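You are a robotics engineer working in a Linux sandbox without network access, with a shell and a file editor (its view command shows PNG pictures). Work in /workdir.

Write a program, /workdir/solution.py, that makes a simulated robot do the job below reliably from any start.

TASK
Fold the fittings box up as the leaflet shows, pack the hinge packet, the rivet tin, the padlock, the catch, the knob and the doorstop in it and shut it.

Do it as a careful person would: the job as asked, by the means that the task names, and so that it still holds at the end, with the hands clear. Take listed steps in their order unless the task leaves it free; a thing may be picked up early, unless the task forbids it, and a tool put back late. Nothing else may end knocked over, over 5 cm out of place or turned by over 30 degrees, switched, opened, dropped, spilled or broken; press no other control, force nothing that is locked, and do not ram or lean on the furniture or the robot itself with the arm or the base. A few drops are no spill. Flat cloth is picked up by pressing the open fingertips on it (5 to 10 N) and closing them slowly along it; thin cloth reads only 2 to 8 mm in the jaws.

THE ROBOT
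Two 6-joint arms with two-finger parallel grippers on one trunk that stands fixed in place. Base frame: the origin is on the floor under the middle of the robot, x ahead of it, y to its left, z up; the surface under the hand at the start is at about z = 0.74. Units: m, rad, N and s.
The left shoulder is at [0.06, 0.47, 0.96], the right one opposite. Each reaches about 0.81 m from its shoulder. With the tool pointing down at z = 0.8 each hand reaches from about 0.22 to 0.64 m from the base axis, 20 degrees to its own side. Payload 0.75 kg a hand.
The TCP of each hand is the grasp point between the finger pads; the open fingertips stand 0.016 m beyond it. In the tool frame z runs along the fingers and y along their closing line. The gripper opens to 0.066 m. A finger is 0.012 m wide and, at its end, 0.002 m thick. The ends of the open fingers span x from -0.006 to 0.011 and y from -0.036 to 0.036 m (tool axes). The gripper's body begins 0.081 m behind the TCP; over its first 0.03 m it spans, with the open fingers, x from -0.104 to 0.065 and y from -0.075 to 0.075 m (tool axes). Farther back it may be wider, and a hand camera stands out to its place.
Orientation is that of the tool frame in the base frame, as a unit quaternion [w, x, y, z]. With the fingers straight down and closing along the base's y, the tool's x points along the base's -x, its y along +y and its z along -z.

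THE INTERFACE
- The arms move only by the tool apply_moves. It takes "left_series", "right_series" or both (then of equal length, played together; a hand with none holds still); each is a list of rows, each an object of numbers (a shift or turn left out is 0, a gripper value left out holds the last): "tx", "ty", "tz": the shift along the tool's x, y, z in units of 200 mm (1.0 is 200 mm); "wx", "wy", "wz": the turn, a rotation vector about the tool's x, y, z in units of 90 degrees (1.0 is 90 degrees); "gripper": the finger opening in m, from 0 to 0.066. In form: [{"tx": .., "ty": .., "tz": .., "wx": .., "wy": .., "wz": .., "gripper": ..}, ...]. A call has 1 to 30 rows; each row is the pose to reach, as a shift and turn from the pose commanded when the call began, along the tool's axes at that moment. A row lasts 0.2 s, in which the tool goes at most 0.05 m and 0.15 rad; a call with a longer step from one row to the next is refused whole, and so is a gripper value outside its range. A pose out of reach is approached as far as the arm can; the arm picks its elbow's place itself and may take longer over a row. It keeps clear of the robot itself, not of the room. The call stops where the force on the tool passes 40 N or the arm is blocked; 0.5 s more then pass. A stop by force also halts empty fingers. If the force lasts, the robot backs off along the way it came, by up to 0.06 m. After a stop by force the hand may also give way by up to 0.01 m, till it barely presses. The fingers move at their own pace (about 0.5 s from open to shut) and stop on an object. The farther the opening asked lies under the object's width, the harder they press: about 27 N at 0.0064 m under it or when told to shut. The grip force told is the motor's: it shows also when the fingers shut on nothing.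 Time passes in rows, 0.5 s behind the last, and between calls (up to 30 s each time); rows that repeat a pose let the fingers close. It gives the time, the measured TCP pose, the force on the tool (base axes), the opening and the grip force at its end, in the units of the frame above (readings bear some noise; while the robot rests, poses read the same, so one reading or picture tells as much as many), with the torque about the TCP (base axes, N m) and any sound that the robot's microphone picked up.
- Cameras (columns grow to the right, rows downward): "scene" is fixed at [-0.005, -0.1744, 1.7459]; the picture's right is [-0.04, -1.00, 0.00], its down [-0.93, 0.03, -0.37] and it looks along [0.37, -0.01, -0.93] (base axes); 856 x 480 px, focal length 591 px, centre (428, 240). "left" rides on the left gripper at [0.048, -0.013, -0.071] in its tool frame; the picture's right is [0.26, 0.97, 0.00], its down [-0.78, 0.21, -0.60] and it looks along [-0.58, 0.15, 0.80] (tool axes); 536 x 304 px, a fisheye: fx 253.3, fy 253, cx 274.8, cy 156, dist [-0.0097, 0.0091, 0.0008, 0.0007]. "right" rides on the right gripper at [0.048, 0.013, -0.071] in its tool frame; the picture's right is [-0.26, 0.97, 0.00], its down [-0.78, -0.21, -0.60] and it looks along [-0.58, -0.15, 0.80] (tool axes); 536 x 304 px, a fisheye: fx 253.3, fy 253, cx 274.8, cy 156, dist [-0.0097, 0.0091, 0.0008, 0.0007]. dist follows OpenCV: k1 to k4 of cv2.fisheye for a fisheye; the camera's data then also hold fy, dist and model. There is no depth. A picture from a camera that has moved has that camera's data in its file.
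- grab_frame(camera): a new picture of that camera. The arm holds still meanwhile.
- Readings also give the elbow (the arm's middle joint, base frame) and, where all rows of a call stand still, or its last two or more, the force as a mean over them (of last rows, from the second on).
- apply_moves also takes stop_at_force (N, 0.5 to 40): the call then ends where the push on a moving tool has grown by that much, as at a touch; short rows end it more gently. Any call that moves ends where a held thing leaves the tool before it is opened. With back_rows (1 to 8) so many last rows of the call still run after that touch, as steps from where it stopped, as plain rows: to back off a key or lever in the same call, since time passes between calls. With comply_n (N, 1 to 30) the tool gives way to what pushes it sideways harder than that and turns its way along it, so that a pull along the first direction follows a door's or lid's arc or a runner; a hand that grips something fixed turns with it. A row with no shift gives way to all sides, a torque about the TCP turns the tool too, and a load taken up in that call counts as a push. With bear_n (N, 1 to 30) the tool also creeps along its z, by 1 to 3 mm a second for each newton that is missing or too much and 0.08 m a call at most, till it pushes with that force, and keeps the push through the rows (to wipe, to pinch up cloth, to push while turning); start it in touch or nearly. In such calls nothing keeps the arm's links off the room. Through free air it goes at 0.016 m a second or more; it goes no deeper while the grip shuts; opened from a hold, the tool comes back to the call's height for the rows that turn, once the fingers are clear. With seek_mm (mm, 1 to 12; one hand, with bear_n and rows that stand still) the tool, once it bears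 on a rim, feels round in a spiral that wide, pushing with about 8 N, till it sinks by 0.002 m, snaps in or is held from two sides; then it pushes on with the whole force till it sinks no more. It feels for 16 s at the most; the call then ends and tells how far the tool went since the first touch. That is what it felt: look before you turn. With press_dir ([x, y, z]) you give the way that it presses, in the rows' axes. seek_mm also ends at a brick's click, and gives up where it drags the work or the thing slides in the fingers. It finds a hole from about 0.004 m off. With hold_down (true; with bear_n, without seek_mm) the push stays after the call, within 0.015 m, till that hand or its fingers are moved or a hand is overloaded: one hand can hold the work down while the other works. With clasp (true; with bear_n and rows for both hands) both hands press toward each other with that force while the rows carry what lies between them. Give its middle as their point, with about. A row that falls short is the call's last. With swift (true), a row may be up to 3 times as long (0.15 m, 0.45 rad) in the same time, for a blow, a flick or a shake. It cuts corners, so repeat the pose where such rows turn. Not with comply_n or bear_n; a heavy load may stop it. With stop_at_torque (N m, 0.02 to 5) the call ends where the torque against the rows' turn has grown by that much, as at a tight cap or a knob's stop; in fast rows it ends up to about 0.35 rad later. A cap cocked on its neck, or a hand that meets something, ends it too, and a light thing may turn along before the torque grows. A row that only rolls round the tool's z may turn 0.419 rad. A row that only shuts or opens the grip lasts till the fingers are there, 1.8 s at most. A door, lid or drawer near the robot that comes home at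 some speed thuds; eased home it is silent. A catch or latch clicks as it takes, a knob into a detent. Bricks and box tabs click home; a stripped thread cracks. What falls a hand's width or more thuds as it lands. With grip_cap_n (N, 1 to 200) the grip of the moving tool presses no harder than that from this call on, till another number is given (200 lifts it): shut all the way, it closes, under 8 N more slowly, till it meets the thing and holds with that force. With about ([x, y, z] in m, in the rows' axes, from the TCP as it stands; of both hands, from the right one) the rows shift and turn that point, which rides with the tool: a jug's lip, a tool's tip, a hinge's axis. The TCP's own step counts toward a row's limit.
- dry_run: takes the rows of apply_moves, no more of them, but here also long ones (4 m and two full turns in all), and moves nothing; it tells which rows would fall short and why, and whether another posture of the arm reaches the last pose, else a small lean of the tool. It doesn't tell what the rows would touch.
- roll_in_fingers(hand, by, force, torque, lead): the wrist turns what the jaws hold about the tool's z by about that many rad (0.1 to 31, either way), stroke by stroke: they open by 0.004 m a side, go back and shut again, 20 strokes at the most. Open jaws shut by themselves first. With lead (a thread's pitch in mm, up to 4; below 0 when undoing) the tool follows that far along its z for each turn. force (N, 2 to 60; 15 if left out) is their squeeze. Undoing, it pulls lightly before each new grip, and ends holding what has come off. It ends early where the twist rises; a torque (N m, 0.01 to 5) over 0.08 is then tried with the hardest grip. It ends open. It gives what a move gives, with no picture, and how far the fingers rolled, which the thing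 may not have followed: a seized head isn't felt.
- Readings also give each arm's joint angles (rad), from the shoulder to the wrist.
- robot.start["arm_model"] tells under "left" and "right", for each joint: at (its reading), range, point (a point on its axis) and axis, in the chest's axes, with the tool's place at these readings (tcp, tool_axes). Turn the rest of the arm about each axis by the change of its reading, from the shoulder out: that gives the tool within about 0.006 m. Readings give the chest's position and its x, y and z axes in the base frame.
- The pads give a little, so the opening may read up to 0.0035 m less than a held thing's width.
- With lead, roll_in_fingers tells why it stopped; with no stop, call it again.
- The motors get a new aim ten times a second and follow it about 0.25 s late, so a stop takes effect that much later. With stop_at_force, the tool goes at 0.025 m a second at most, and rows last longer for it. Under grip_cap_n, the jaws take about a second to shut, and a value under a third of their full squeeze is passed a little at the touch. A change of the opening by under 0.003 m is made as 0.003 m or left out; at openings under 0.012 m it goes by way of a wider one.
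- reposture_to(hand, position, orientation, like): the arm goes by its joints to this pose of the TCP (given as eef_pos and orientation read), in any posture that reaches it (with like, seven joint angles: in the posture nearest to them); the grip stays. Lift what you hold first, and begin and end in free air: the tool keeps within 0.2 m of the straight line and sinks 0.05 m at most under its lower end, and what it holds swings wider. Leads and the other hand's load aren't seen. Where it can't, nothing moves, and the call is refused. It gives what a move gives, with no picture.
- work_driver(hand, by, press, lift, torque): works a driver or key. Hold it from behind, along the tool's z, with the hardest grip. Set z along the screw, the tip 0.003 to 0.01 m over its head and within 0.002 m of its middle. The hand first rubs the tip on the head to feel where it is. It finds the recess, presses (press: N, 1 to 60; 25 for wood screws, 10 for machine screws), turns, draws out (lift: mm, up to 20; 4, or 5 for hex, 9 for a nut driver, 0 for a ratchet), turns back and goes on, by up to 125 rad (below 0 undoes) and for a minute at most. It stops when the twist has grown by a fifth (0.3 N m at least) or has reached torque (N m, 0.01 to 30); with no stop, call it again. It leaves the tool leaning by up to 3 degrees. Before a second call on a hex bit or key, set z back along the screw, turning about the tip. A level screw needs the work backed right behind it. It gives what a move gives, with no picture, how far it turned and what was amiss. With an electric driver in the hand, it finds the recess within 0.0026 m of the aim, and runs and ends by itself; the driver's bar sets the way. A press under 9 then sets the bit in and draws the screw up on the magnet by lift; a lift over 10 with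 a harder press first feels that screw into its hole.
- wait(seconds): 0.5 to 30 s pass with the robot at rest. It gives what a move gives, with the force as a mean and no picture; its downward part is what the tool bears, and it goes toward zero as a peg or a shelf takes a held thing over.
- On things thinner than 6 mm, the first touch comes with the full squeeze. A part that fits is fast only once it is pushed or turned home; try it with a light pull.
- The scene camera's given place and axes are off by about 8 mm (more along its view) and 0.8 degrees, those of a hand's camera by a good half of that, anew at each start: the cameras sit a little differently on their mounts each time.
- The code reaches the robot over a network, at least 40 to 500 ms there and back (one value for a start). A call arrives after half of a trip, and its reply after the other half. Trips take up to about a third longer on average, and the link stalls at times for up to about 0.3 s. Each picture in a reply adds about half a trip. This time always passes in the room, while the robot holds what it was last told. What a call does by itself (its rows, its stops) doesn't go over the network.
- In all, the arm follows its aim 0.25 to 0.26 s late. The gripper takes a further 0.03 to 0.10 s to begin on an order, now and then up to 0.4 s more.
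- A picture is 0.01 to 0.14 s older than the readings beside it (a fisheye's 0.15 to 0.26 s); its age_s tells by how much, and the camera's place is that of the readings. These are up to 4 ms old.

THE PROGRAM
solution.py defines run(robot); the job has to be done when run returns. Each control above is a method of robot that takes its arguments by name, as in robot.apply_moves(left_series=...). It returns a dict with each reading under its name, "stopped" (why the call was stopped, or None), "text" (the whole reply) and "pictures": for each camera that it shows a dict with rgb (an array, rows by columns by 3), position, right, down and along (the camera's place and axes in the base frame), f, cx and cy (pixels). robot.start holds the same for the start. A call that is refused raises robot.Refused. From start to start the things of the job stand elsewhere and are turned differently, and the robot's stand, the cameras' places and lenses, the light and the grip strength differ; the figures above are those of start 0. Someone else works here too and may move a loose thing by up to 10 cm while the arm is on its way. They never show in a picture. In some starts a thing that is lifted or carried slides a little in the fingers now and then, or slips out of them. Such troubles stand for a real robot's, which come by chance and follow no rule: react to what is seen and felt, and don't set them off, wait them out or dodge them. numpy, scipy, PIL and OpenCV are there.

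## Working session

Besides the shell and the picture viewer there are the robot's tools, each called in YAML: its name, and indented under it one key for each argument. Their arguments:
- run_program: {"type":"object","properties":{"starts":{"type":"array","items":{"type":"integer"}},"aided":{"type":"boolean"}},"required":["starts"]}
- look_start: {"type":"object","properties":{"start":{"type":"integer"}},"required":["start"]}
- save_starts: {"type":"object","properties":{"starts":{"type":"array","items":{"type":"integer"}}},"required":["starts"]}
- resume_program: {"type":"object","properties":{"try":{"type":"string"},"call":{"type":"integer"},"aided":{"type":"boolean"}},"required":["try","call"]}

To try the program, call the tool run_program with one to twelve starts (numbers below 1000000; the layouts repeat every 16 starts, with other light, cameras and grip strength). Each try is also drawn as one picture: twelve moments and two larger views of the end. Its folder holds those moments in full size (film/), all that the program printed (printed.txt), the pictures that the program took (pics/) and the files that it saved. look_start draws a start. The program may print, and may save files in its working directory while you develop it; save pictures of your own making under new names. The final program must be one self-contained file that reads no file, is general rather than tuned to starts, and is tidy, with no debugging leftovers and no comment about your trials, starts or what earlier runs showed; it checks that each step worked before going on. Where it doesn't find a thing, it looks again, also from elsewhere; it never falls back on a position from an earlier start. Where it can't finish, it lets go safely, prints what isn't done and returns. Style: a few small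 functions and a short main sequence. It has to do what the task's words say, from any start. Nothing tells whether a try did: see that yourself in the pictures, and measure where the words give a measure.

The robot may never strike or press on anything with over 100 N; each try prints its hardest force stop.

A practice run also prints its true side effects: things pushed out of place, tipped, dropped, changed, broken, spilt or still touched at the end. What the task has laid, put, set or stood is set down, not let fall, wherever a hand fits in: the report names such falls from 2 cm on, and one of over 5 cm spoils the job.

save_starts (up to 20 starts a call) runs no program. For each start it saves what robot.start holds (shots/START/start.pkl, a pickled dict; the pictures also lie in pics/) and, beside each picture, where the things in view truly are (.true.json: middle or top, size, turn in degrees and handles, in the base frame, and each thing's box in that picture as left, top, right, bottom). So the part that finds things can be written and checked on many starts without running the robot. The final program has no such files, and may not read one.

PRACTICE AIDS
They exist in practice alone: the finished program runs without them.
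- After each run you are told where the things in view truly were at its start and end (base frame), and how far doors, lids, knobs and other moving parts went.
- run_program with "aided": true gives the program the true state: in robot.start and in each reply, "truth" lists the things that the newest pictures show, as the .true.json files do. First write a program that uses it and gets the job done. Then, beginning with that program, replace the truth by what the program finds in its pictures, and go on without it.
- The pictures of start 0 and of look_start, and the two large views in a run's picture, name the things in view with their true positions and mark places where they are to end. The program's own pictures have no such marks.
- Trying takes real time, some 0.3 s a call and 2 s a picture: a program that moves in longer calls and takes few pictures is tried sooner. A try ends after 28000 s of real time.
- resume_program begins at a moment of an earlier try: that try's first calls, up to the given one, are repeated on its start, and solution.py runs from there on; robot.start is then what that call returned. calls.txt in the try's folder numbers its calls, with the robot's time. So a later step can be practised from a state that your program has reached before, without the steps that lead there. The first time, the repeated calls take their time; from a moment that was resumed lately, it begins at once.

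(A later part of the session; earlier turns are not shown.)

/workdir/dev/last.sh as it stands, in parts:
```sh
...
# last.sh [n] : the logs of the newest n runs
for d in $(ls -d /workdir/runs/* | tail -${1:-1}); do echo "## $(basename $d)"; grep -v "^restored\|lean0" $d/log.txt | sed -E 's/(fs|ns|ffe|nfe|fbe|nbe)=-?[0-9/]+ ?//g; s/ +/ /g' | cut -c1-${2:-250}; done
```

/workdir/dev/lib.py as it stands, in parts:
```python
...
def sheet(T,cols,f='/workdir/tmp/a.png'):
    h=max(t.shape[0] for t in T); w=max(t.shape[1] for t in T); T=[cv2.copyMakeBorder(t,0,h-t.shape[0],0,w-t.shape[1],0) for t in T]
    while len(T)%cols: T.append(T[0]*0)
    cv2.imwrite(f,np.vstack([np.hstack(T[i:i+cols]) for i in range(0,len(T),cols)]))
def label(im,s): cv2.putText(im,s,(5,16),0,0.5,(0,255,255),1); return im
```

```bash
cd /workdir; cat src/d_arm.py; sed -n 1,110p src/i_fold.py
```

```text
# ---------------------------------------------------------------- the arms

OPEN = 66.0
TIP = vec(3.5, 0, 17.5)  # the middle of the fingertips in the tool's frame
UPPER_ARM, FOREARM, HAND, KINK = 305.94, 300.0, 199.7, 0.1974
FLANGE = vec((0, 0, 1), (0, 1, 0), (-1, 0, 0))
LIMITS = vec((-3.054, 3.054), (-1.815, 1.221), (0.035, 3.106), (-3.054, 3.054), (-1.832, 2.199), (-3.054, 3.054))
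FRICTION = vec(3, 14, 8, 4, 4, 4) / 1000  # rad by which each joint lags behind its command
STIFFNESS = vec(73, 230, 250, 15, 37, 12) * 1000  # N mm per rad
LEVERS = vec(450, 450, 400, 150, 220, 90)  # mm that the hand sweeps per rad
SAG = vec(0, 34, 21, 0, 0, 0) / 1e6  # rad per mm of lever
FINGER_BALLS = vec((0, 1, 12, 7), (0, 4, 0, 9), (0, 8, -17, 14), (0, 12, -50, 26))
HAND_BALLS = vec((0, -55, -95, 26), (0, -20, -95, 28), (0, 20, -95, 28), (0, 55, -95, 26), (-78, 0, -100, 34),
                 (-45, 0, -105, 28), (50, 0, -80, 24), (0, 0, -135, 38), (0, 0, -170, 35))


class Goal(namedtuple('Goal', 'tip axes width push', defaults=(OPEN, np.zeros(3)))):
    """Where the fingertips are to be, how wide, and with what force they are to push there."""

    def shifted(self, by):
        return Goal(self.tip + by, self.axes, self.width)

    def raised(self, by):
        return self.shifted(UP * by)

    def backed(self, by):
        return self.shifted(-self.axes[:, 2] * by)

    def eased(self):
        return self.raised(0)

    def opened(self, width):
        return self._replace(width=width)

    def pushing(self, force):
        return self._replace(push=self.push + force)


def at(box, p, axes, width=OPEN, finger=0, push=(0, 0, 0)):
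    """The goal, given in the box's frame, that puts the lowest edge of the tips, or of one finger's, at a point."""
    axes = box.axes @ axes
    corner = vec(-4.5 * np.clip(8 * axes[2, 0], -1, 1), finger * width / 2, 0)
    return Goal(box.point(p) - axes @ corner, axes, width, box.axes @ vec(*push))


class Arm:
    """One arm: its kinematics, its calibration, and the commands that make up for its soft joints."""

    def __init__(self, name, start):
        self.name, self.side = name, 1 if name == 'left' else -1
        self.mirror, self.shoulder = np.diag([1., -self.side, 1]), vec(60, 470 * self.side, 960)
        self.offsets, self.sense = np.zeros((2, 6))
        self.cargo, self.holding = np.zeros((0, 4)), None
        self.read(start)
        self.rest()
        self.command, self.park = self.told, self.aside(1000 * vec(*start['pictures']['scene']['position']))

    def aside(self, eye):
        """A pose out of the way, swung outward as far as it takes to let an eye see the bench."""
        rays = unit(vec(*product(range(250, 660, 20), range(-560, 561, 20), [BENCH])) - eye)

        def hidden(goal):
            balls = self.balls(self.solve(goal)[0], whole=True)
            return (norm(np.cross(rays[:, None], balls[:, :3] - eye), axis=2) < 1.15 * balls[:, 3]).any(1).mean()

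        poses = [Goal(self.shoulder + yawed(heading * self.side) @ (reach, 0, 20), tool((heading - 50) * self.side, 5))
                 for heading, reach in ((30, 280), (70, 250), (90, 280), (110, 330), (130, 380))]
        return poses[np.argmin([hidden(pose) + 0.015 * k for k, pose in enumerate(poses)])]

    def read(self, reply):
        self.reading = vec(*reply[self.name + '_joint angles'])[[0, 1, 3, 4, 5, 6]]
        w, x, y, z = reply[self.name + '_orientation']
        self.width = float(np.clip(1000 * reply[self.name + '_grip_width'], 0, OPEN))
        self.told = 1000 * vec(*reply[self.name + '_eef_pos']), Rotation.from_quat([x, y, z, w]).as_matrix(), self.width
        self.joints = self.reading + self.offsets
        self.position, self.axes = self.correct(*self.told[:2], self.reading, self.offsets, np.zeros(6))
        self.tip = self.position + self.axes @ TIP

    def rest(self):
        """Makes the measured pose the goal."""
        self.goal, self.target = Goal(self.tip, self.axes, self.width), self.joints
        self.load, self.bias = np.zeros((2, 6))
        self.steady = False  # whether the commands keep to the same side of the joints' friction

    def rebase(self):
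        """Makes the measured pose the goal but keeps up the push, so that no error of place adds to it."""
        self.goal, self.bias = Goal(self.tip, self.axes, *self.goal[2:]), np.zeros(6)
        return self.goal

    def correct(self, position, axes, reading, offsets, mount):
        """The true pose of something on the hand, from the pose told and the errors of the joints and of its mount."""
        (p0, R0), (p1, R1) = self.forward(reading)[:2], self.forward(reading + offsets)[:2]
        return p1 + R1 @ (R0.T @ (position - p0) + mount[:3]), R1 @ R0.T @ axes @ rotation(mount[3:])

    def forward(self, q):
        """The tool's position and axes, and a point on each joint's axis and that axis."""
        turned = about(2, q[0])
        elbow = turned @ about(1, q[1] + KINK)[:, 2] * UPPER_ARM
        forearm = turned @ about(1, q[1] + q[2] - np.pi / 2)
        wrist, rolled = elbow + forearm[:, 0] * FOREARM, forearm @ about(0, q[3])
        axes = rolled @ about(1, q[4]) @ about(0, q[5]) @ FLANGE
        points = self.shoulder + vec(0 * elbow, 0 * elbow, elbow, wrist, wrist, wrist) @ self.mirror
        turns = vec(UP, turned[:, 1], turned[:, 1], forearm[:, 0], rolled[:, 1], axes[:, 2]) @ self.mirror * -self.side
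        axes = self.mirror @ axes @ self.mirror
        return points[3] + axes[:, 2] * HAND, axes, points, turns

    def solve(self, goal):
        """The joint angles for a goal, and by how many mm it could be missed and still be reached with ease."""
        wrist = self.mirror @ (goal.tip - goal.axes @ (TIP + UP * HAND) - self.shoulder)
        spare = UPPER_ARM + FOREARM - 2 - norm(wrist)
        span = norm(wrist) + min(spare, 0)
        heading = np.arctan2(wrist[1], wrist[0])
        pitch = np.arctan2(norm(wrist[:2]), wrist[2]) - KINK
        pitch -= np.arccos((UPPER_ARM ** 2 + span ** 2 - FOREARM ** 2) / (2 * UPPER_ARM * span))
        bend = np.pi + KINK - np.arccos((UPPER_ARM ** 2 + FOREARM ** 2 - span ** 2) / (2 * UPPER_ARM * FOREARM))
        forearm = about(2, heading) @ about(1, pitch + bend - np.pi / 2)
        L = forearm.T @ self.mirror @ goal.axes @ self.mirror @ FLANGE.T
        q = vec(heading, pitch, bend, np.arctan2(L[1, 0], -L[2, 0]), np.arccos(np.clip(L[0, 0], -1, 1)),
                np.arctan2(L[0, 1], L[0, 2]))
        read = q - self.offsets
        return q, min(spare, 300 * min((read - LIMITS[:, 0]).min() - 0.03, (LIMITS[:, 1] - read).min() - 0.03,
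                                       read[4] - 0.15, 2.4 - abs(read[3])))

    def ease(self, *goals):
        return min(self.solve(goal)[1] for goal in goals)

    def row(self, q, width, push=np.zeros(3)):
        """The pose to command so that the joints come to q, and push, against their sag and friction."""
        q = self.target + (q - self.target + np.pi) % (2 * np.pi) - np.pi
        position, axes, points, turns = self.forward(q)
        lever = np.cross(turns, position + axes @ TIP - points)
        load = lever @ push / STIFFNESS
        if not self.steady:
            self.sense = np.clip(self.sense + (q - self.target + load - self.load) / 0.003, -1, 1)
        self.target, self.load = q, load
        sag = -np.cross(turns, position - points)[:, 2] * SAG
        command = q - self.offsets - sag + FRICTION * self.sense + self.bias + load
        return *self.forward(np.clip(command, *(LIMITS + (0.015, -0.015)).T))[:2], width

    def series(self, rows):
        """Rows as the robot takes them: relative to the pose last commanded."""
        origin, turn, _ = self.command
        return [dict(zip(('tx', 'ty', 'tz', 'wx', 'wy', 'wz', 'gripper'), map(float, (
            *(position - origin) @ turn / 200, *rotation_vector(turn.T @ axes) * 2 / np.pi,
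            np.clip(width, 0, OPEN) / 1000)))) for position, axes, width in rows]

    def balls(self, q=None, width=None, whole=False):
        """Balls (x, y, z, radius) that fill the hand, what it holds and the forearm, or the whole arm."""
        position, axes, points, _ = self.forward(self.joints if q is None else q)
        finger = FINGER_BALLS + (0, (self.width if width is None else width) / 2, 0, 0)
        hand = np.vstack([finger, finger * (1, -1, 1, 1), HAND_BALLS, self.cargo])
        hand[:, :3] = position + hand[:, :3] @ axes.T
        links = [(*points[3] + (points[2] - points[3]) * t, 40) for t in (0, 0.2, 0.4, 0.6)]
        if whole:
            links += [(*points[2] + (points[3] - points[2]) * t, 62) for t in (-0.17, 0, 0.2, 0.4)]
            links += [(*points[2] + (points[0] - points[2]) * t, 62) for t in (0.2, 0.4)]
            links += [(*points[0] + (points[2] - points[0]) * t, 75) for t in (0, 0.2, 0.4)]
        return np.vstack([hand, links])


def gap(balls, others):
    return (norm(balls[:, None, :3] - others[:, :3], axis=2) - balls[:, None, 3] - others[:, 3]).min()


def headroom(balls):
    """How far balls are from the bench and from the robot's trunk."""
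    trunk = np.hypot(np.maximum(balls[:, 0] - 180, 0), np.maximum(balls[:, 2] - 870, 0))
    return np.minimum(trunk, balls[:, 2] - BENCH) - balls[:, 3]


# ---------------------------------------------------------------- holding and dragging the box

class Hold(namedtuple('Hold', 'spot azimuth lean width push', defaults=(90, 45, 40, (0, 0, -19)))):
    """How a hand presses on the box. At azimuth 90 its fingers lean toward the other arm."""

    def goal(self, box, arm):
        return at(box, self.spot, tool(-self.azimuth * arm.side, self.lean), self.width)


ON_BASE = Hold((0, -5, 3))
BEHIND_BASE = Hold((0, -55, 3), width=OPEN)
ON_LID = Hold((0, -155, 3))
ON_FRONT_WALL = Hold((0, 70.5, 55), push=(0, -3, -15))
UNDER_FLAP = ON_FRONT_WALL._replace(lean=58)
INSIDE_BACK = BEHIND_BASE._replace(lean=22)


def let_go(job, *arms):
    """Takes the hands off the box."""
    arms = [arm for arm in arms or job.arms if arm.holding]
    for arm in arms:
        arm.holding, arm.steady = None, False
    if arms:
        paths = [[arm.goal.eased(), arm.goal.raised(25)] for arm in arms]
        job.move(arms[0], *paths[0], also=paths[1] if paths[1:] else ())


def press(job, arm, how, firmly=False):
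    """Sets a hand's fingertips on the box."""
    job.travel(arm, how.goal(job.box, arm).raised(35))
    job.look(arm)
    goal = how.goal(job.box, arm)
    job.move(arm, goal.raised(6))
    job.settle(arm, 3)
    job.move(arm, goal, goal.pushing(job.box.axes @ how.push * 0.75), step=3)
    arm.holding, arm.steady, arm.sense = how, firmly, arm.sense * (not firmly)
    job.move(arm, goal.pushing(job.box.axes @ how.push))


def hold(job, arm, how):
    """Holds the box down with one hand, anew if the fingertips have slid toward an edge of the wall they are on."""
    miss = (arm.tip - how.goal(job.box, arm).tip) @ job.box.axes
    if arm.holding != how or how.spot[2] > 10 and norm(miss[1:]) > 4.5:
        let_go(job)
        press(job, arm, how, firmly=True)


def light_hold(job, arm, spots, place):
    """The hold on one of some spots that has the most reach and room both where the box is and at another place."""
    def spare(how, box):
        q, ease = arm.solve(how.goal(box, arm))
        balls, card = arm.balls(q, how.width), box.surface()
        distances = cKDTree(np.vstack([job.solids, card[card[:, 2] > BENCH + 6]])).query(balls[:, :3])[0]
        return min(ease, (distances - balls[:, 3]).min(), headroom(balls)[balls[:, 3] > 30].min() - 20, 30)

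    holds = [Hold((*spot, 3), azimuth, lean, 50, (0, 0, -8))
             for spot, azimuth, lean in product(spots, (90, 60, 120), (15, 30, 45))]
    return max(holds, key=lambda how: min(spare(how, job.box), spare(how, Box(*place, job.box.angles))))


def drag(job, place):
    """Slides the box over the bench to a place, with both hands pressed lightly on it."""
    def miss():
        return norm((job.box.place - place) * (1.2, 0.8, 3))

    def path(arm):
        start = arm.goal
        goals = [Goal(stage.point(job.box.local(start.tip)), stage.axes @ job.box.axes.T @ start.axes, *start[2:])
                 for stage in (Box(*p) for p in np.linspace(job.box.place, place, 5))]
        return [goal.pushing(3.6 * unit(goals[-1].tip - start.tip)) for goal in goals]

    def finish(arm):
        end = arm.goal
        return [end._replace(tip=end.tip + (end.tip - arm.tip) * (1, 1, 0)), end.eased()]

    for tolerance in (10, 10, 13, 16):
        if miss() < tolerance:
            return
        let_go(job)
        front = [(0, 105), (-50, 155)] if job.box.angle('front') < 5 else [(0, 10), (0, -30)]
        for arm, spots in zip(job.arms, (front, [(0, -200), (-30, -230), (30, -230), (50, -165)])):
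            press(job, arm, light_hold(job, arm, spots, place))
        job.move(job.left, *path(job.left), also=path(job.right), step=12, turn=0.05)
        dbg(state='dragged')
        job.move(job.left, *finish(job.left), also=finish(job.right))
        job.box = Box(*place, job.box.angles)
        let_go(job)
        job.look(*job.arms, shift=12)
    if miss() > 20:
        raise Failed('the box does not slide into place')


# ---------------------------------------------------------------- folding

def spring(length, angle, lever):
    """The force with which a hinge of some length resists being bent."""
    return 1.08 * length * np.radians(max(min(angle, 21), 0.45 * angle)) / lever


class Crease:
    """A panel that lies flat, and the poses in which one fingertip bends it up from behind its free edge."""

    def __init__(self, name, point, reach, length, azimuth, lean, force, scoop=7):
        self.name, self.point, self.reach, self.length = name, vec(*point, SKIN), reach, length
        self.axis, self.upright = vec(*PANELS[name].axis, 0), tool(azimuth, lean)
        self.outward, self.force, self.scoop = np.cross(UP, self.axis), force, scoop
        self.finger = np.sign(self.upright[:, 1] @ self.outward)

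    def axes(self, tilt):
        return rotation(-self.axis * np.radians(tilt)) @ self.upright
```

```bash
cd /workdir; sed -n 1,75p src/e_find.py; ls runs/099_start101/pics | tail -22 | tr '\n' ' '; cat dev/zm.py; cat dev/tail.py | head -120
```

```text
# ---------------------------------------------------------------- finding things

CELL = 2.5
MAP = np.stack(np.meshgrid(np.arange(130, 800, CELL), np.arange(-720, 720, CELL), BENCH, indexing='ij'), -1)[:, :, 0]
Fitting = namedtuple('Fitting', 'shape width grip turns spot')


def block(length, width, low, high):
    return vec(*product((-length / 2, length / 2), (-width / 2, width / 2), (low, high)))


def disc(diameter, *heights):
    return vec(*((diameter / 2 * np.cos(a), diameter / 2 * np.sin(a), z) for a in np.arange(16) * np.pi / 8
                 for z in heights))


SHACKLE, RIDGE = block(24, 24, 5, 11) + (27, 0, 0), block(46, 18, 3, 16)
# Each fitting's corners, its width and what the jaws read across it, the turn after which it looks the same again
# (0 if round), and its spot in the box.
FITTINGS = {
    'hinge packet': Fitting(block(79, 25, 0, 20), 25, 24, 180, (-52, -20)),
    'rivet tin': Fitting(disc(39, 0, 20), 39, 38, 0, (52, -33)),
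    'padlock': Fitting(block(30, 34, 0, 16), 34, 33, 360, (-2, -25)),
    'catch': Fitting(np.vstack([block(46, 28, 0, 3), RIDGE]), 28, 18, 180, (52, 22)),
    'knob': Fitting(np.vstack([disc(20, 0), disc(30, 15, 21), disc(22, 24)]), 30, 26, 0, (-52, 41)),
    'doorstop': Fitting(np.vstack([disc(34, 0), disc(29, 22)]), 34, 29, 0, (-2, 37))}


def placed(shape, place):
    """A shape's points when it stands at (x, y, z, yaw)."""
    return shape @ yawed(place[3]).T + place[:3]


def grown(mask, by):
    return cv2.distanceTransform(np.uint8(~mask), cv2.DIST_L2, 5) <= by / CELL


def footprint(name):
    """Points that fill a fitting."""
    shape = np.vstack([FITTINGS[name].shape] + [SHACKLE] * (name == 'padlock'))
    corners = shape[::1 + len(shape) // 9]
    return np.vstack([shape * t + corner * (1 - t) for corner in corners for t in (0.15, 0.3, 0.5, 1)])


def cell(points):
    return np.round((points[:, :2] - MAP[0, 0, :2]) / CELL).astype(int)


def cells(points):
    """The map's cells that points lie over."""
    mask, (i, j) = np.zeros(MAP.shape[:2], bool), cell(points).T
    keep = (i >= 0) & (i < mask.shape[0]) & (j >= 0) & (j < mask.shape[1])
    mask[i[keep], j[keep]] = True
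    return mask


def covered(view, points):
    """The map's cells that a surface, given by its points, hides in a view."""
    return ~grown(~grown(cells(view.on_level(view.pixels(points), BENCH)), 9), 9)


def search_box(view, box, hinges):
    """Finds the box anywhere on the bench, by its card being brighter and more tan than what surrounds it."""
    pixels = view.pixels(MAP)
    card, seen = view.sample(view.bright + 3 * np.minimum(view.tan, 0.7), pixels), view.shows(pixels)
    card = np.where(seen, np.clip(card - np.median(card[seen]), -0.5, 0.9), 0.2).astype(np.float32)
    guesses = []
    for yaw in box.place[2] + np.arange(-60, 60, 4) if box.angle('front') else range(-180, 180, 4):
        trial = Box(450, 0, yaw, box.angles)
        shape = covered(view, trial.surface())
        rim = grown(shape, 25) & ~shape
        left, top, width, height = cv2.boundingRect(np.uint8(rim))
        pattern = np.float32(shape / shape.sum() - rim / rim.sum())[top:top + height, left:left + width]
        match = cv2.matchTemplate(cv2.copyMakeBorder(card, 40, 40, 40, 40, cv2.BORDER_CONSTANT), pattern, cv2.TM_CCORR)
        _, score, _, (column, row) = cv2.minMaxLoc(match)
562_right.json 562_right.png 578_right.json 578_right.png 596_right.json 596_right.png 616_left.json 616_left.png 626_scene.json 626_scene.png 629_scene.json 629_scene.png 634_left.json 634_left.png 637_left.json 637_left.png 648_scene.json 648_scene.png 651_scene.json 651_scene.png 655_left.json 655_left.png from lib import *
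T=[]
for s in sys.argv[2:]:
    run,n=s.split(':'); f=glob.glob(f'/workdir/runs/{run}/pics/{n}_*.png')[0]
    im=np.clip(255*(cv2.imread(f)/255)**0.6,0,255).astype(np.uint8)
    im=im[130:290,290:570] if 'scene' in f else cv2.rotate(im,cv2.ROTATE_180)[70:300,90:490]
    T.append(label(cv2.resize(im,(800,460),interpolation=cv2.INTER_CUBIC),s))
sheet(T,int(sys.argv[1]))
import pickle,glob,time,os,sys
np.set_printoptions(suppress=True,linewidth=200,precision=1)
TRUE={'front':'front wall','top':'wall top','inner':'inner wall','back':'back wall','lid':'lid','flap':'lid flap','far side':'left side','near side':'right side','far front ear':'left front ear','near front ear':'right front ear','far back ear':'left back ear','near back ear':'right back ear','far wing':'left lid wing','near wing':'right lid wing'}
def say(*a):
    with open('log.txt','a') as f: print(*a,file=f)
class D: truth={}; n=0; job=None; log=[]; pics=0; quiet=False
def tbox():
    t=D.truth.get('fittings box')
    return t and Box(t['centre'][0]*1000,t['centre'][1]*1000,t['yaw']%360-180,{k:D.truth[n]['now'] for k,n in TRUE.items() if n in D.truth})
def tplace(k):
    t=D.truth.get(k)
    if not t: return None
    c=np.array(t['centre'])*1000; c[2]=BENCH
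    if k=='padlock': c=c-12*yawed(t['yaw'])[:,0]
    return vec(*c,t['yaw'])
def take(r):
    for t in r.get('truth',[]): D.truth[t['name'].replace('fittings box ','')]=t
_call=Rig.call
def call(self,control,**a):
    if D.job is not self: D.job=self; take(self.robot.start)
    try: r=_call(self,control,**a)
    except Failed as e: D.n+=1; raise
    D.n+=1; take(r)
    for h in('left','right'):
        F=r.get(h+'_wrist_force')
        if F is not None and norm(F)>33 and control=='apply_moves': say('   force',D.n,h,np.round(F),sys._getframe(3).f_code.co_name)
    for l in r['text'].split('\n'):
        if l and not l.startswith(('left_','right_','chest','time_s','left joints','right joints','taken','stops so far')): say('   !!',D.n,l[:200])
    return r
Rig.call=call
_view=Job.view
def view(self,arm=None):
    v=_view(self,arm); v.n=D.n
    D.log.append(dict(n=D.n,cam=arm.name if arm else 'scene',position=v.position,axes=v.axes,free=np.packbits(v.free),box=(self.box.place.copy(),dict(self.box.angles)),truth=dict(D.truth),places=dict(self.places),errors=self.errors.copy(),
        arms={a.name:dict(q=a.joints,reading=a.reading,tip=a.tip,axes=a.axes,position=a.position,width=a.width) for a in self.arms},caller=sys._getframe(2).f_code.co_name))
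    return v
Job.view=view
def save(): pickle.dump(D.log,open('views.pkl','wb'))
SHORT={'front':'F','top':'T','inner':'I','back':'B','lid':'L','flap':'P','far side':'fs','near side':'ns','far front ear':'ffe','near front ear':'nfe','far back ear':'fbe','near back ear':'nbe','far wing':'fw','near wing':'nw'}
def hands(j):
    t=tbox() or j.box
    return ' '.join(f"{a.name[0]}{np.round(t.local(a.tip)).astype(int)}e{np.round((a.tip-a.goal.tip)@t.axes).astype(int)}w{a.width:.0f}F{np.round(j.reply[a.name+'_wrist_force']).astype(int)}" for a in j.arms if norm(a.goal.tip-a.park.tip)>60)
def dbg(**k):
    j=D.job; T=f"{D.n} t{j.reply['time_s']:.0f}"
    for key,v in k.items():
        t=tbox()
        if key=='route':
            if v[2]>3: say('   route',D.n+1,v[0],v[1],round(v[2]),v[3])
        elif key=='sight': say(T,'sight',v[0] and v[0].name,f'{v[2].share:.2f}',v[2].cameras[0][:3],np.degrees(v[2].cameras[0][3:]))
        elif key=='misfit': D.misfit=v
        elif key in('found','parts'): pass
        elif key=='miss': say('     miss',v)
        elif key=='peek':
            b=j.box; j.box=b.bent({'back':88,'lid':79})
            try: j.look(j.left,scan={'lid':(),'flap':(60,80,98)})
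            except Failed: pass
            j.box=b
        elif key=='look':
            arms,hinge,f=v; b=f.box; D.log[-1]['fit']=(b.place.copy(),dict(b.angles))
            for l in D.log[-max(len(arms),1):]: l['fit']=(b.place.copy(),dict(b.angles)); l['hinge']=hinge; l['group']=D.n
            hinge=hinge and hinges_of(hinge); names=[n for n in SHORT if (hinge and n in hinge) or (t and abs(b.angle(n)-t.angle(n))>5)]
            say(T,'look',''.join(a.name[0] for a in arms) or 'S',sys._getframe(2).f_code.co_name,f'{f.share:.2f}',np.round(b.place).astype(int),b.place-t.place if t else '',*[f"{SHORT[n]}={b.angle(n):.0f}/{t.angle(n) if t else 0:.0f}" for n in names])
        elif key=='item':
            p=tplace(v[0]); e=v[1]-p if p is not None and v[1] is not None else None
            if e is not None: tn=FITTINGS[v[0]].turns; e[3]=(e[3]+tn/2)%tn-tn/2 if tn else 0
            if sys._getframe(1).f_code.co_name!='survey' or (v[2]<0.55 and not j.packed(v[0])) or (e is not None and norm(e[:2])>15 and v[2]>0.4 and j.sightings): say(T,'item',v[0],None if v[1] is None else np.round(v[1]).astype(int),f'{v[2]:.2f}',e)
        elif key=='plan':
            c=v[2]; say(T,'plan',v[0],f'{v[1]:.1f}',c and (c.arm.name,round(c.take.width),np.round(c.take.axes[:,2],2).tolist(),np.round(c.place).astype(int).tolist()))
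        elif key=='state':
            if D.aided and not v.startswith('lean') and v!='20':
                j.view(); t=tbox()
            say(T,'state',v,*([np.round(t.place).astype(int)]+[f'{SHORT[n]}={a:.0f}' for n,a in t.angles.items() if abs(a)>3 and not(j.locked and n in WALLS and abs(a-90)<4)] if t else []),hands(j))
        elif key=='failed':
            import traceback
            say(T,'FAILED',v,[f'{f.name}:{f.lineno}' for f in traceback.extract_tb(v.__traceback__)[1:]],hands(j))
        else: say(T,key,v)
def checkpoint(job,k):
    r,rep=job.robot,job.reply; job.robot=None; job.reply={a:b for a,b in rep.items() if a!='pictures'}
    pickle.dump((job,D.n,D.truth),open(f'ck{k}.pkl','wb')); job.robot,job.reply=r,rep
    say(f"==== step {k} call {D.n} t{rep['time_s']:.0f} cpu{time.process_time():.0f}",time.strftime('%H:%M'),list(STEPS)[k] if k<len(STEPS) else 'end')
def restore(robot,states=True):
    D.aided='truth' in robot.start and states; t=robot.start['time_s']; job,first=(Job(robot) if t<=1 else None),0
    if t>1:
        for f in sorted(glob.glob('/workdir/runs/*/log.txt'),reverse=True):
            for k,n,tt in re.findall(r'==== step (\d+) call (\d+) t(\d+)',open(f).read()):
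                if abs(int(tt)-t)<1.1 and not first and os.path.exists(f.replace('log.txt',f'ck{k}.pkl')):
                    j,n,truth=pickle.load(open(f.replace('log.txt',f'ck{k}.pkl'),'rb'))
                    if all(np.allclose(j.reply[h+'_joint angles'],robot.start[h+'_joint angles'],atol=0.004) for h in('left','right')):
                        job,D.n,D.truth,first=j,n,truth,int(k); job.robot=robot; job.unsure={}; say("restored",f,k); [setattr(a,'steady',getattr(a,'steady',False)) for a in job.arms]
        assert first
    D.job=job; take(robot.start)
    return job,first
def devrun(robot,last=99,tries=4,states=True,begun=None):
    job,first=begun or restore(robot,states)
    try:
        for k in range(first,min(last+1,len(STEPS))):
            checkpoint(job,k)
            if not attempt(job,list(STEPS.values())[k],review,tries): print('stopped in step',k); return job
        checkpoint(job,k+1)
        if k+1==len(STEPS): attempt(job,withdraw); print('done')
    finally: save()
    return job
```

```bash
cd /workdir/dev; cat > t31.py <<'E'
from lib import *
T=[]
for n in ('616_left','634_left','637_left','655_left'):
    im=cv2.imread(f'/workdir/runs/099_start101/pics/{n}.png'); im=np.clip(255*(im/255)**0.7,0,255).astype(np.uint8)
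    T.append(label(cv2.resize(cv2.rotate(im,cv2.ROTATE_180),(804,456),interpolation=cv2.INTER_CUBIC),n))
sheet(T,2)
E
python3 t31.py; ls ../runs/099_start101/ ../runs/099_start101/film
```

```text
../runs/099_start101/:
calls.txt
ck0.pkl
ck1.pkl
ck10.pkl
ck11.pkl
ck2.pkl
ck3.pkl
ck4.pkl
ck5.pkl
ck6.pkl
ck7.pkl
ck8.pkl
ck9.pkl
film
film.png
log.txt
pics
printed.txt
solution.py
views.pkl

../runs/099_start101/film:
00_0s.png
01_103s.png
02_249s.png
03_412s.png
04_578s.png
05_666s.png
06_810s.png
07_889s.png
08_950s.png
09_997s.png
10_1153s.png
11_1205s.png
```

View /workdir/tmp/a.png

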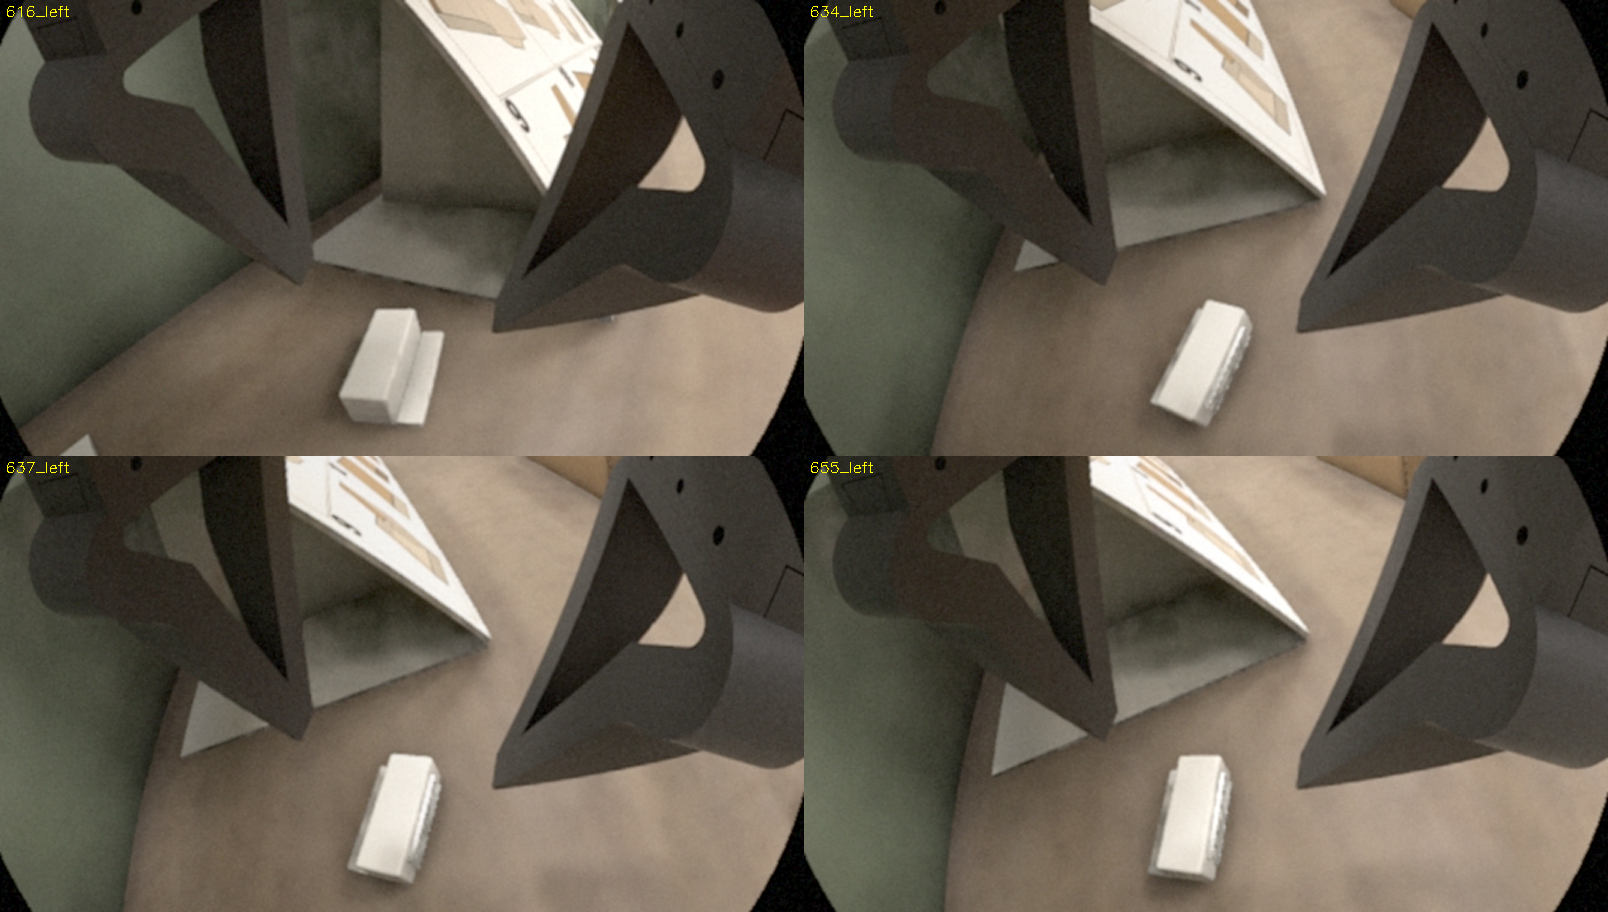

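```bash
cd /workdir; sed -n 612,645p runs/099_start101/calls.txt | cut -c1-260; cat runs/099_start101/printed.txt | tail; grep -h -A3 "plan catch" runs/0{7,8,9}*_start{5,37,53,69,85,1013}/log.txt 2>/dev/null | grep -E "held|item catch|FAILED" | cut -c1-160 | tail -20
```

```text
612 1194.3 s grab_frame
613 1202.2 s apply_moves
614 1203.4 s apply_moves
615 1204.5 s apply_moves
616 1204.8 s grab_frame
Trouble: stopped in row 6 (left hand): the held thing left the tool; the commanded pose is now the measured one
Trouble: the catch is not in the fingers
Trouble: the catch is out of reach
stopped in step 11
717 t1276 item catch [693 234 740 116] 0.80 [  7.  -16.5   0.    3. ]
719 t1277 item catch [689 238 740 112] 0.74 [  3.  -12.5   0.   -1. ]
721 t1281 held ('catch', 16.6)
```

View /workdir/runs/099_start101/film.png

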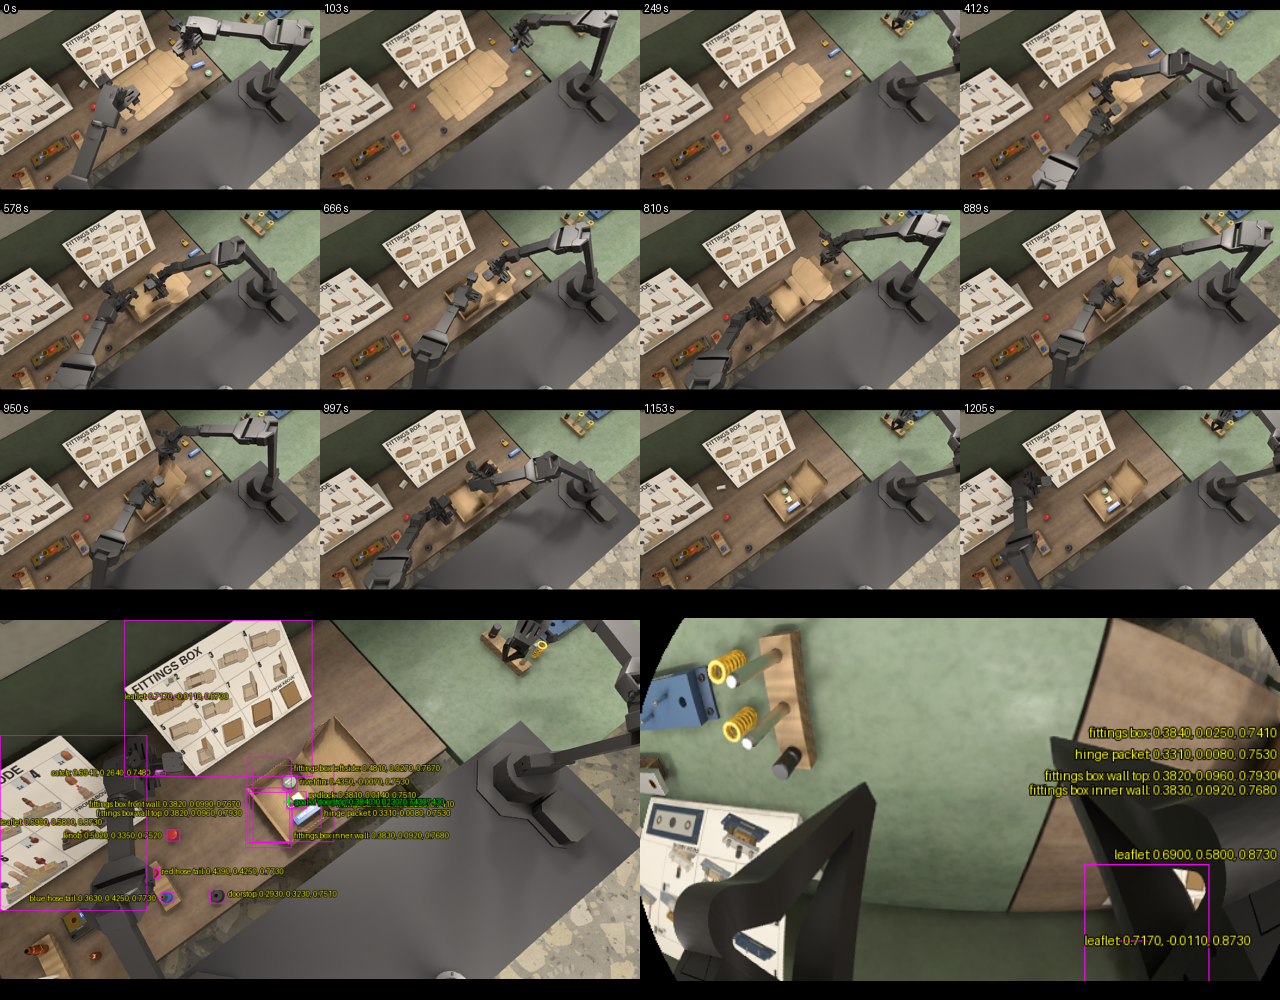

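```bash
cd /workdir; for s in 100 104 94 99; do echo "## $s"; grep -B4 -A1 -E "FAILED stopped in row . \(right hand\): the force" runs/099_start$s/log.txt | sed -E 's/the force on the tool passed its limit at/FORCE/; s/ \(the readings are from after the stop\)//; s/; the commanded pose is now the measured one//; s/ +/ /g' | grep -v '!!' | cut -c1-260; done; for r in runs/099_start*; do echo -n "$(basename $r): "; awk '/==== step/{s=$3} /state pried/{c[s]++} END{for(k=2;k<=7;k++) printf "%s:%d ", k, c[k]; print ""}' $r/log.txt; done
```

```text
## 100
194 t451 look l pry 0.58 [416 73 2] [ 4.7 -0.3 -0.3]
196 t456 state lean0.5 [410 71 2] fs=86 ffe=-12 fbe=-12 l[-115 14 6]e[-5 1 1]w66F[-15 11 23] r[ 3 -1 5]e[-2 -2 0]w38F[ 5 4 21]
197 t457 state lean0.8 [409 70 2] fs=86 ffe=-12 fbe=-12 l[-114 14 6]e[ 0 -1 1]w66F[-11 0 19] r[ 2 -1 5]e[-1 -1 0]w37F[18 17 20]
198 t459 FAILED stopped in row 1 (right hand): FORCE 40 N ['fold_sides:1849', 'fold:1486', 'pry:1441', 'move:862', 'play:847'] l[-112 15 7]e[0 0 0]w64F[-1 1 1] r[3 0 5]e[0 0 0]w40F[-6 -6 3]
207 t482 look S review 0.55 [408 69 3] [4. 1.2 0.5]
--
236 t554 look r press 0.46 [418 76 0] [ 2.1 2.5 -0.1]
246 t571 look l pry 0.58 [421 73 0] [5. 0.4 0.2]
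248 t576 state lean0.5 [415 72 0] fs=86 ffe=-12 fbe=-12 l[-114 13 6]e[-5 1 1]w66F[-14 8 19] r[ 0 -1 5]e[-2 -2 0]w38F[ 3 3 22]
249 t578 FAILED stopped in row 3 (right hand): FORCE 40 N ['fold_sides:1849', 'fold:1486', 'pry:1441', 'move:862', 'play:847'] l[-111 15 7]e[0 0 0]w66F[-1 3 0] r[1 1 6]e[0 0 0]w40F[ 0 -1 2]
258 t600 look S review 0.56 [414 71 1] [ 4. 0.9 -0.1]
## 104
88 t158 held ('doorstop', 29.2)
98 t176 look l press 0.61 [348 -27 -28] [-1.4 -2.9 -0.6]
104 t184 look r press 0.48 [349 -27 -28] [ 0.1 -2.6 -0.7]
109 t190 FAILED stopped in row 6 (right hand): FORCE 40 N ['make_room:1842', 'drag:1374', 'move:862', 'play:847'] l[ 3 101 7]e[0 0 0]w50F[-10 8 3] r[ 28 -226 4]e[0 0 0]w50F[7 5 0]
118 t206 item padlock [ 480 -446 740 -4] 0.55 [-6. -8.9 0. -7. ]
## 94
300 t533 look r pry 0.56 [390 10 0] [0.5 1.4 0.6]
302 t536 state lean0.5 [389 10 -1] T=80 I=99 fbe=-13 nbe=-9 l[ 4 -158 8]e[-1 1 0]w39F[-2 3 22] r[ 6 -278 4]e[-2 -5 -1]w66F[-10 -17 20]
303 t537 state lean0.8 [389 10 -1] T=80 I=99 fbe=-13 nbe=-9 l[ 4 -158 9]e[0 0 0]w39F[ 14 -17 17] r[ 6 -278 5]e[1 0 0]w66F[ -2 -12 21]
304 t538 FAILED stopped in row 1 (right hand): FORCE 40 N ['lift_flap:1882', 'fold:1486', 'pry:1441', 'move:862', 'play:847'] l[ 5 -158 9]e[0 0 0]w40F[-5 6 2] r[ 7 -271 5]e[0 0 0]w66F[0 2 0]
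314 t557 look S review 0.54 [384 12 0] [-1. 1.5 -0.2]
## 99
173 t358 state lean0.5 [413 71 1] fs=85 ffe=-12 fbe=-12 l[-118 10 6]e[-3 0 1]w66F[-16 13 18] r[-4 -2 6]e[-1 -1 0]w39F[ 9 9 18]
174 t359 state lean0.8 [413 70 1] fs=85 ffe=-12 fbe=-12 l[-118 11 6]e[ 0 -1 1]w66F[-13 3 22] r[-6 -2 6]e[-2 -1 0]w38F[11 11 18]
175 t360 state lean1 [413 70 1] fs=85 ffe=-12 fbe=-12 l[-118 10 6]e[0 0 1]w66F[-17 5 23] r[-7 -3 6]e[-1 -1 0]w38F[17 16 18]
176 t361 FAILED stopped in row 3 (right hand): FORCE 40 N ['fold_sides:1849', 'fold:1486', 'pry:1447', 'move:862', 'play:847'] l[-120 10 8]e[0 0 0]w64F[ 1 -1 0] r[-9 -4 6]e[0 0 0]w40F[-3 -7 3]
186 t387 item padlock [ 679 -296 740 60] 0.48 [-1.6 2.7 0. -3. ]
099_start100: 2:2 3:0 4:1 5:0 6:2 7:0 
099_start101: 2:3 3:0 4:1 5:0 6:1 7:0 
099_start102: 2:2 3:0 4:1 5:0 6:1 7:0 
099_start103: 2:3 3:0 4:2 5:0 6:1 7:0 
099_start104: 2:2 3:0 4:1 5:0 6:1 7:0 
099_start93: 2:2 3:0 4:1 5:0 6:1 7:0 
099_start94: 2:2 3:0 4:1 5:0 6:1 7:0 
099_start95: 2:2 3:0 4:1 5:0 6:2 7:0 
099_start96: 2:3 3:0 4:4 5:0 6:1 7:0 
099_start97: 2:2 3:0 4:2 5:0 6:1 7:0 
099_start98: 2:2 3:0 4:1 5:0 6:1 7:0 
099_start99: 2:2 3:0 4:1 5:0 6:1 7:0 
```

```bash
cd /workdir; sed -n 110,320p src/i_fold.py
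```

```text
        return rotation(-self.axis * np.radians(tilt)) @ self.upright

    def turned(self, angle):
        return rotation(self.axis * np.radians(angle))

    def goal(self, box, angle, beyond=0, depth=0, behind=1.5, inward=0, lift=0):
        """The finger at the panel's edge, or beyond it, or some depth down its back, pushing inward and lifting."""
        tilt, turn = np.interp(angle, (50, 100), (self.scoop, 25)), self.turned(angle)
        p = self.point + turn @ (self.outward * (self.reach + beyond) - UP * behind)
        p -= depth * self.turned(max(angle, 94 - tilt)) @ self.outward
        return at(box, vec(*p[:2], max(p[2], 0)), self.axes(tilt), OPEN - 36 * ramp(angle, 95, 135), self.finger,
                  turn @ (UP * lift - self.outward * inward))


SIDES = Crease('far side', (96.4, 15), 51.4, 141, -90, 30, 10), Crease('near side', (-96.4, 15), 51.4, 141, -90, 12, 12)
FRONT = Crease('front', (0, 74.1), 105.9, 195, 0, 8, 9, 18)
FLAP = Crease('flap', (0, -263.3), 42.8, 175, 0, 8, 13)


def pry(job, arm, crease, force):
    """Presses a fingertip against a flat panel's edge and lifts the panel by it, so that it stays off the bench."""
    def goal(*arguments, **options):
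        return crease.goal(job.box, *arguments, **options)

    def braced(angle, share=1):
        return held.pushing(job.box.axes @ crease.outward * 0.55 * share * force * np.cos(np.radians(angle)))

    def lifted(angle):
        return goal(angle, -crease.reach * angle / 440, behind=1, inward=force,
                    lift=spring(crease.length, angle, crease.reach) + 2)

    held, angles = job.other(arm).rebase(), np.linspace(4, 32, 5)
    job.travel(arm, goal(0, beyond=5).raised(25))
    job.move(arm, goal(0, beyond=5).raised(7))
    job.settle(arm, 1)
    job.look(arm)
    job.box.angles[crease.name] = 1
    job.move(arm, goal(0, beyond=4).raised(3), goal(0, beyond=4, lift=-4), step=2)
    arm.steady = True
    for share in (0.5, 0.8, 1):
        job.move(arm, goal(0, inward=share * force, lift=-4), also=[braced(0, share)], step=2)
        dbg(state=f'lean{share}')
        if share < 1:  # where the finger has got to tells best where the edge is
            job.box.place[:2] += (arm.tip - arm.goal.tip)[:2]
            held = held._replace(tip=job.other(arm).tip)
    arm.steady = False
    job.move(arm, *map(lifted, angles), also=[*map(braced, angles)], step=30, hold=6)
    dbg(state='pried')
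    job.move(arm, goal(32), goal(32, beyond=15), also=[held])
    job.look(arm, scan={crease.name: range(1, 32, 6)})


def bend(job, arm, crease, end, dwell):
    """Bends a raised panel over to an angle and keeps it there a while, so that the card takes a set."""
    def pushed(a):
        lift = spring(crease.length, a, crease.reach - 14) * (1 - 0.4 * ramp(a, 90, 150)) + 6 * ramp(a, 150, 172)
        return crease.goal(job.box, a, depth=14, inward=150 / crease.reach * ramp(a, 80, 40), lift=lift)

    start = job.box.angle(crease.name)
    job.travel(arm, crease.goal(job.box, max(start - 12, 30), beyond=15))
    job.settle(arm, 2)
    job.move(arm, crease.goal(job.box, max(start - 12, min(start, 30)), beyond=6, depth=14), step=15)
    job.move(arm, *map(pushed, np.linspace(start, end, int((end - start) / 10) + 2)), step=15)
    job.wait(dwell)
    dbg(state='bent')
    arm.bias, rest = np.zeros(6), 0.58 * end
    job.move(arm, *(crease.goal(job.box, a, depth=14) for a in np.linspace(end, rest - 18, 8)))
    if crease in SIDES:  # an upright wall is best seen from inside; the way there keeps wide of the other hand
        job.move(arm, arm.goal.shifted(job.box.axes @ (0, 20, 35)),
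                 at(job.box, crease.point - 80 * crease.outward + (0, 42, 85), tool(-90, 30)))
    else:
        job.move(arm, arm.goal.raised(35))
    ears = {name: (-5,) for name, panel in PANELS.items() if panel.parent == crease.name and 'ear' in name}
    job.look(*job.arms, scan={crease.name: (start, *rest + np.arange(-28, 15, 7)), **ears})


def fold(job, arm, how, crease, end, dwell, least):
    """Creases a panel, while the other hand holds the box, until it stands at some least angle by itself."""
    hold(job, job.other(arm), how)
    job.unsure, bends = {crease.name: ANY_ANGLE}, 0
    for tries in range(10):
        angle = job.box.angle(crease.name)
        if angle >= least - 4 * max(bends - 1, 0):
            return
        if crease.reach * np.radians(angle) < 7:
            pry(job, arm, crease, crease.force * (1, 1.1, 0.9)[tries % 3])
        else:
            bend(job, arm, crease, min(end + 6 * bends, 172), dwell)
            bends += 1
    raise Failed(f'the {crease.name} does not stay up')


def ear_goal(box, name, angle, width=12, above=0, off=1.5, force=0):
    """The narrowly open fingers astride an ear's end, one of them against its outer face."""
    su, sv = (1 if 'far' in name else -1), (1 if 'front' in name else -1)
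    p, axes = box.on(name, (su * (118.4 + above), sv * 119.7, -off), {name: angle})
    down, along, normal = -su * axes[:, 0], axes[:, 1], axes[:, 2]
    if su > 0:  # on the far side the hand leans away from the leaflet
        out = vec(0.7, -0.7 * sv, 0)
        down = unit(down + 0.22 * (out @ along) * along + 0.18 * max(out @ normal, 0) * normal)
    x = unit(sv * (along - down * (along @ down)))
    return Goal(box.point(p + normal * width / 2), box.axes @ vec(x, np.cross(down, x), down).T, width,
                box.axes @ normal * force)


def fold_ear(job, arm, how, name, end, least):
    """Swings an ear of a standing side wall in, until it stays at some least angle."""
    def goal(*arguments, **options):
        return ear_goal(job.box, name, *arguments, **options)

    hold(job, job.other(arm), how)
    job.unsure = {name: range(-44, 112, 9)}
    for _ in range(3):
        start = job.box.angle(name)
        if start >= least:
            return
        job.travel(arm, goal(start, 30, above=45, off=15))
        job.settle(arm, 2)
        job.look(arm, scan={name: (start, start - 14, start - 28)})
        start = job.box.angle(name)
        job.move(arm, goal(start, 30, off=15), goal(start, off=5))
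        angles = np.linspace(start, end, int((end - start) / 7.5) + 1)
        job.move(arm, *(goal(a, force=spring(60, a, 48)) for a in angles), step=15, turn=0.14)
        job.wait(6)
        dbg(state='bent')
        arm.bias, rest = np.zeros(6), 0.58 * end
        job.move(arm, *map(goal, np.linspace(end, rest, 6)), goal(rest, 24, off=12), goal(rest, 24, above=60, off=12),
                 turn=0.14)
        job.look(*job.arms, scan={name: (start, -20, -40, -60, *rest + np.arange(-28, 15, 7))})
        end += 5
    if job.box.angle(name) < least - 2:
        raise Failed(f'the {name} does not stay in')


def prefold_wall(job):
    """Takes the half raised front wall between the fingers and turns them, which bends its two upper hinges."""
    def goal(front, tilt, width=8, reach=48, off=2):
        p, _ = job.box.on('front', (0, 74.1 + reach, off), {'front': front})
        return at(job.box, p, FRONT.axes(tilt), width, -FRONT.finger)

    arm, front = job.left, job.box.angle('front')
    hold(job, job.right, BEHIND_BASE)
    job.unsure = dict.fromkeys(('front', 'top', 'inner'), ANY_ANGLE)
    job.travel(arm, goal(front, 90 - front, 30, 125, 15))
    job.move(arm, goal(front, 90 - front, 30, off=15), goal(front, 90 - front, off=4))
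    job.move(arm, *(goal(front + (20 - front) * t, 90 - front + (front - 123) * t) for t in np.linspace(0.2, 1, 5)))
    job.settle(arm, 2)
    job.wait(6)
    dbg(state='bent')
    arm.bias = np.zeros(6)
    job.move(arm, goal(30, -10), goal(40, 0), goal(40, 0, 30, off=10))
    job.move(arm, arm.goal.raised(80))
    job.look(*job.arms, scan={'front': (35, 49), 'top': (50,), 'inner': (3, 18, 33)}, shift=1)


def roll_wall(job):
    """Rolls the inner wall over the ears and down inside, while the other finger pushes the front wall upright."""
    def goal(front, roll, reach=38, off=0, astride=False):
        angles = {'front': front, 'top': min(roll, 90), 'inner': max(roll - 90, 0)}
        p, axes = job.box.on('inner', (0, 131.9 + reach, -SKIN - off), angles)
        tilt = 20 * ramp(roll, 160, 110)
        width = (77 + 33 / np.tan(np.radians(front)) - p[1]) / np.cos(np.radians(tilt)) if astride else OPEN
        return at(job.box, (0, *p[1:]), FRONT.axes(tilt), min(width, OPEN), -FRONT.finger, 2 * axes[:, 2])

    arm, front, roll = job.left, job.box.angle('front'), job.box.angle('top') + job.box.angle('inner')
    hold(job, job.right, BEHIND_BASE)
    job.unsure = dict.fromkeys(('front', 'top', 'inner'), ANY_ANGLE)
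    if front < 75:
        first, *later = np.maximum([(66, 87), (70, 102), (75, 112)], [(front, roll + more) for more in (8, 12, 18)])
        job.travel(arm, goal(front, roll, 30, 20).raised(20))
        job.move(arm, goal(front, roll, 30, 20))
        job.settle(arm, 2)
        job.move(arm, *(goal(*way) for way in np.linspace((front, roll, 30), (*first, 38), 5)), step=15)
        dbg(state='85')
        job.move(arm, *(goal(*way) for way in later), step=10)
    else:
        job.travel(arm, goal(front, min(roll, 150), astride=True).raised(60))
        job.settle(arm, 2)
        job.move(arm, goal(front, min(roll, 150), astride=True), step=10)
    roll = np.clip(roll + 18, 112, 150)
    job.move(arm, *(goal(max(a, front), roll, astride=True) for a in (75, 82, 90)), step=5)
    dbg(state='112')
    job.move(arm, *(goal(90, max(a, roll), astride=True) for a in (120, 135, 150, 160)), step=10)
    dbg(state='160')


def seat_tabs(job):
    """Pinches the inner wall against the front wall and drags it down till its tabs click or it goes no further."""
    def goal(v, z, width, push=0):
        return at(job.box, (0, v, z), FRONT.axes(0), width, push=(0, 0, push))

    arm, clicks, slides = job.left, job.clicks, 0
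    for _ in range(4):
        if job.clicks >= clicks + 2 or slides == 2 or not 6 < arm.width < 38:
            break
        low = goal(62, 9, 33, -2) if arm.width > 15 else goal(70, 11, 18)  # only a low pinch makes the tabs slide
        job.grip(arm, low.width, 3, grip_cap_n=200)
        job.move(arm, low, step=3)
        dbg(state='low')
        z = job.box.local(arm.tip)[2]
        job.move(arm, goal(70, z, low.width), goal(70, z, 12), goal(76, z, 0, 3), hold=8)
        dbg(state='pinched')
        if 6 < arm.width < 10.5:  # both walls are in the pinch, and flat together
            job.move(arm, goal(76, z, 0, -18), hold=2)
            job.move(arm, goal(76, z - 2, 0, -18), hold=15, grip_cap_n=10)
            slides += job.box.local(arm.tip)[2] < z - 4
            dbg(state='dragged')
        job.move(arm, arm.rebase().eased())
    job.move(arm, goal(70, 15, max(arm.width + 10, 30)), hold=3, grip_cap_n=200)
    job.move(arm, arm.goal.raised(90))
    return job.clicks >= clicks + 2 or slides == 2
```

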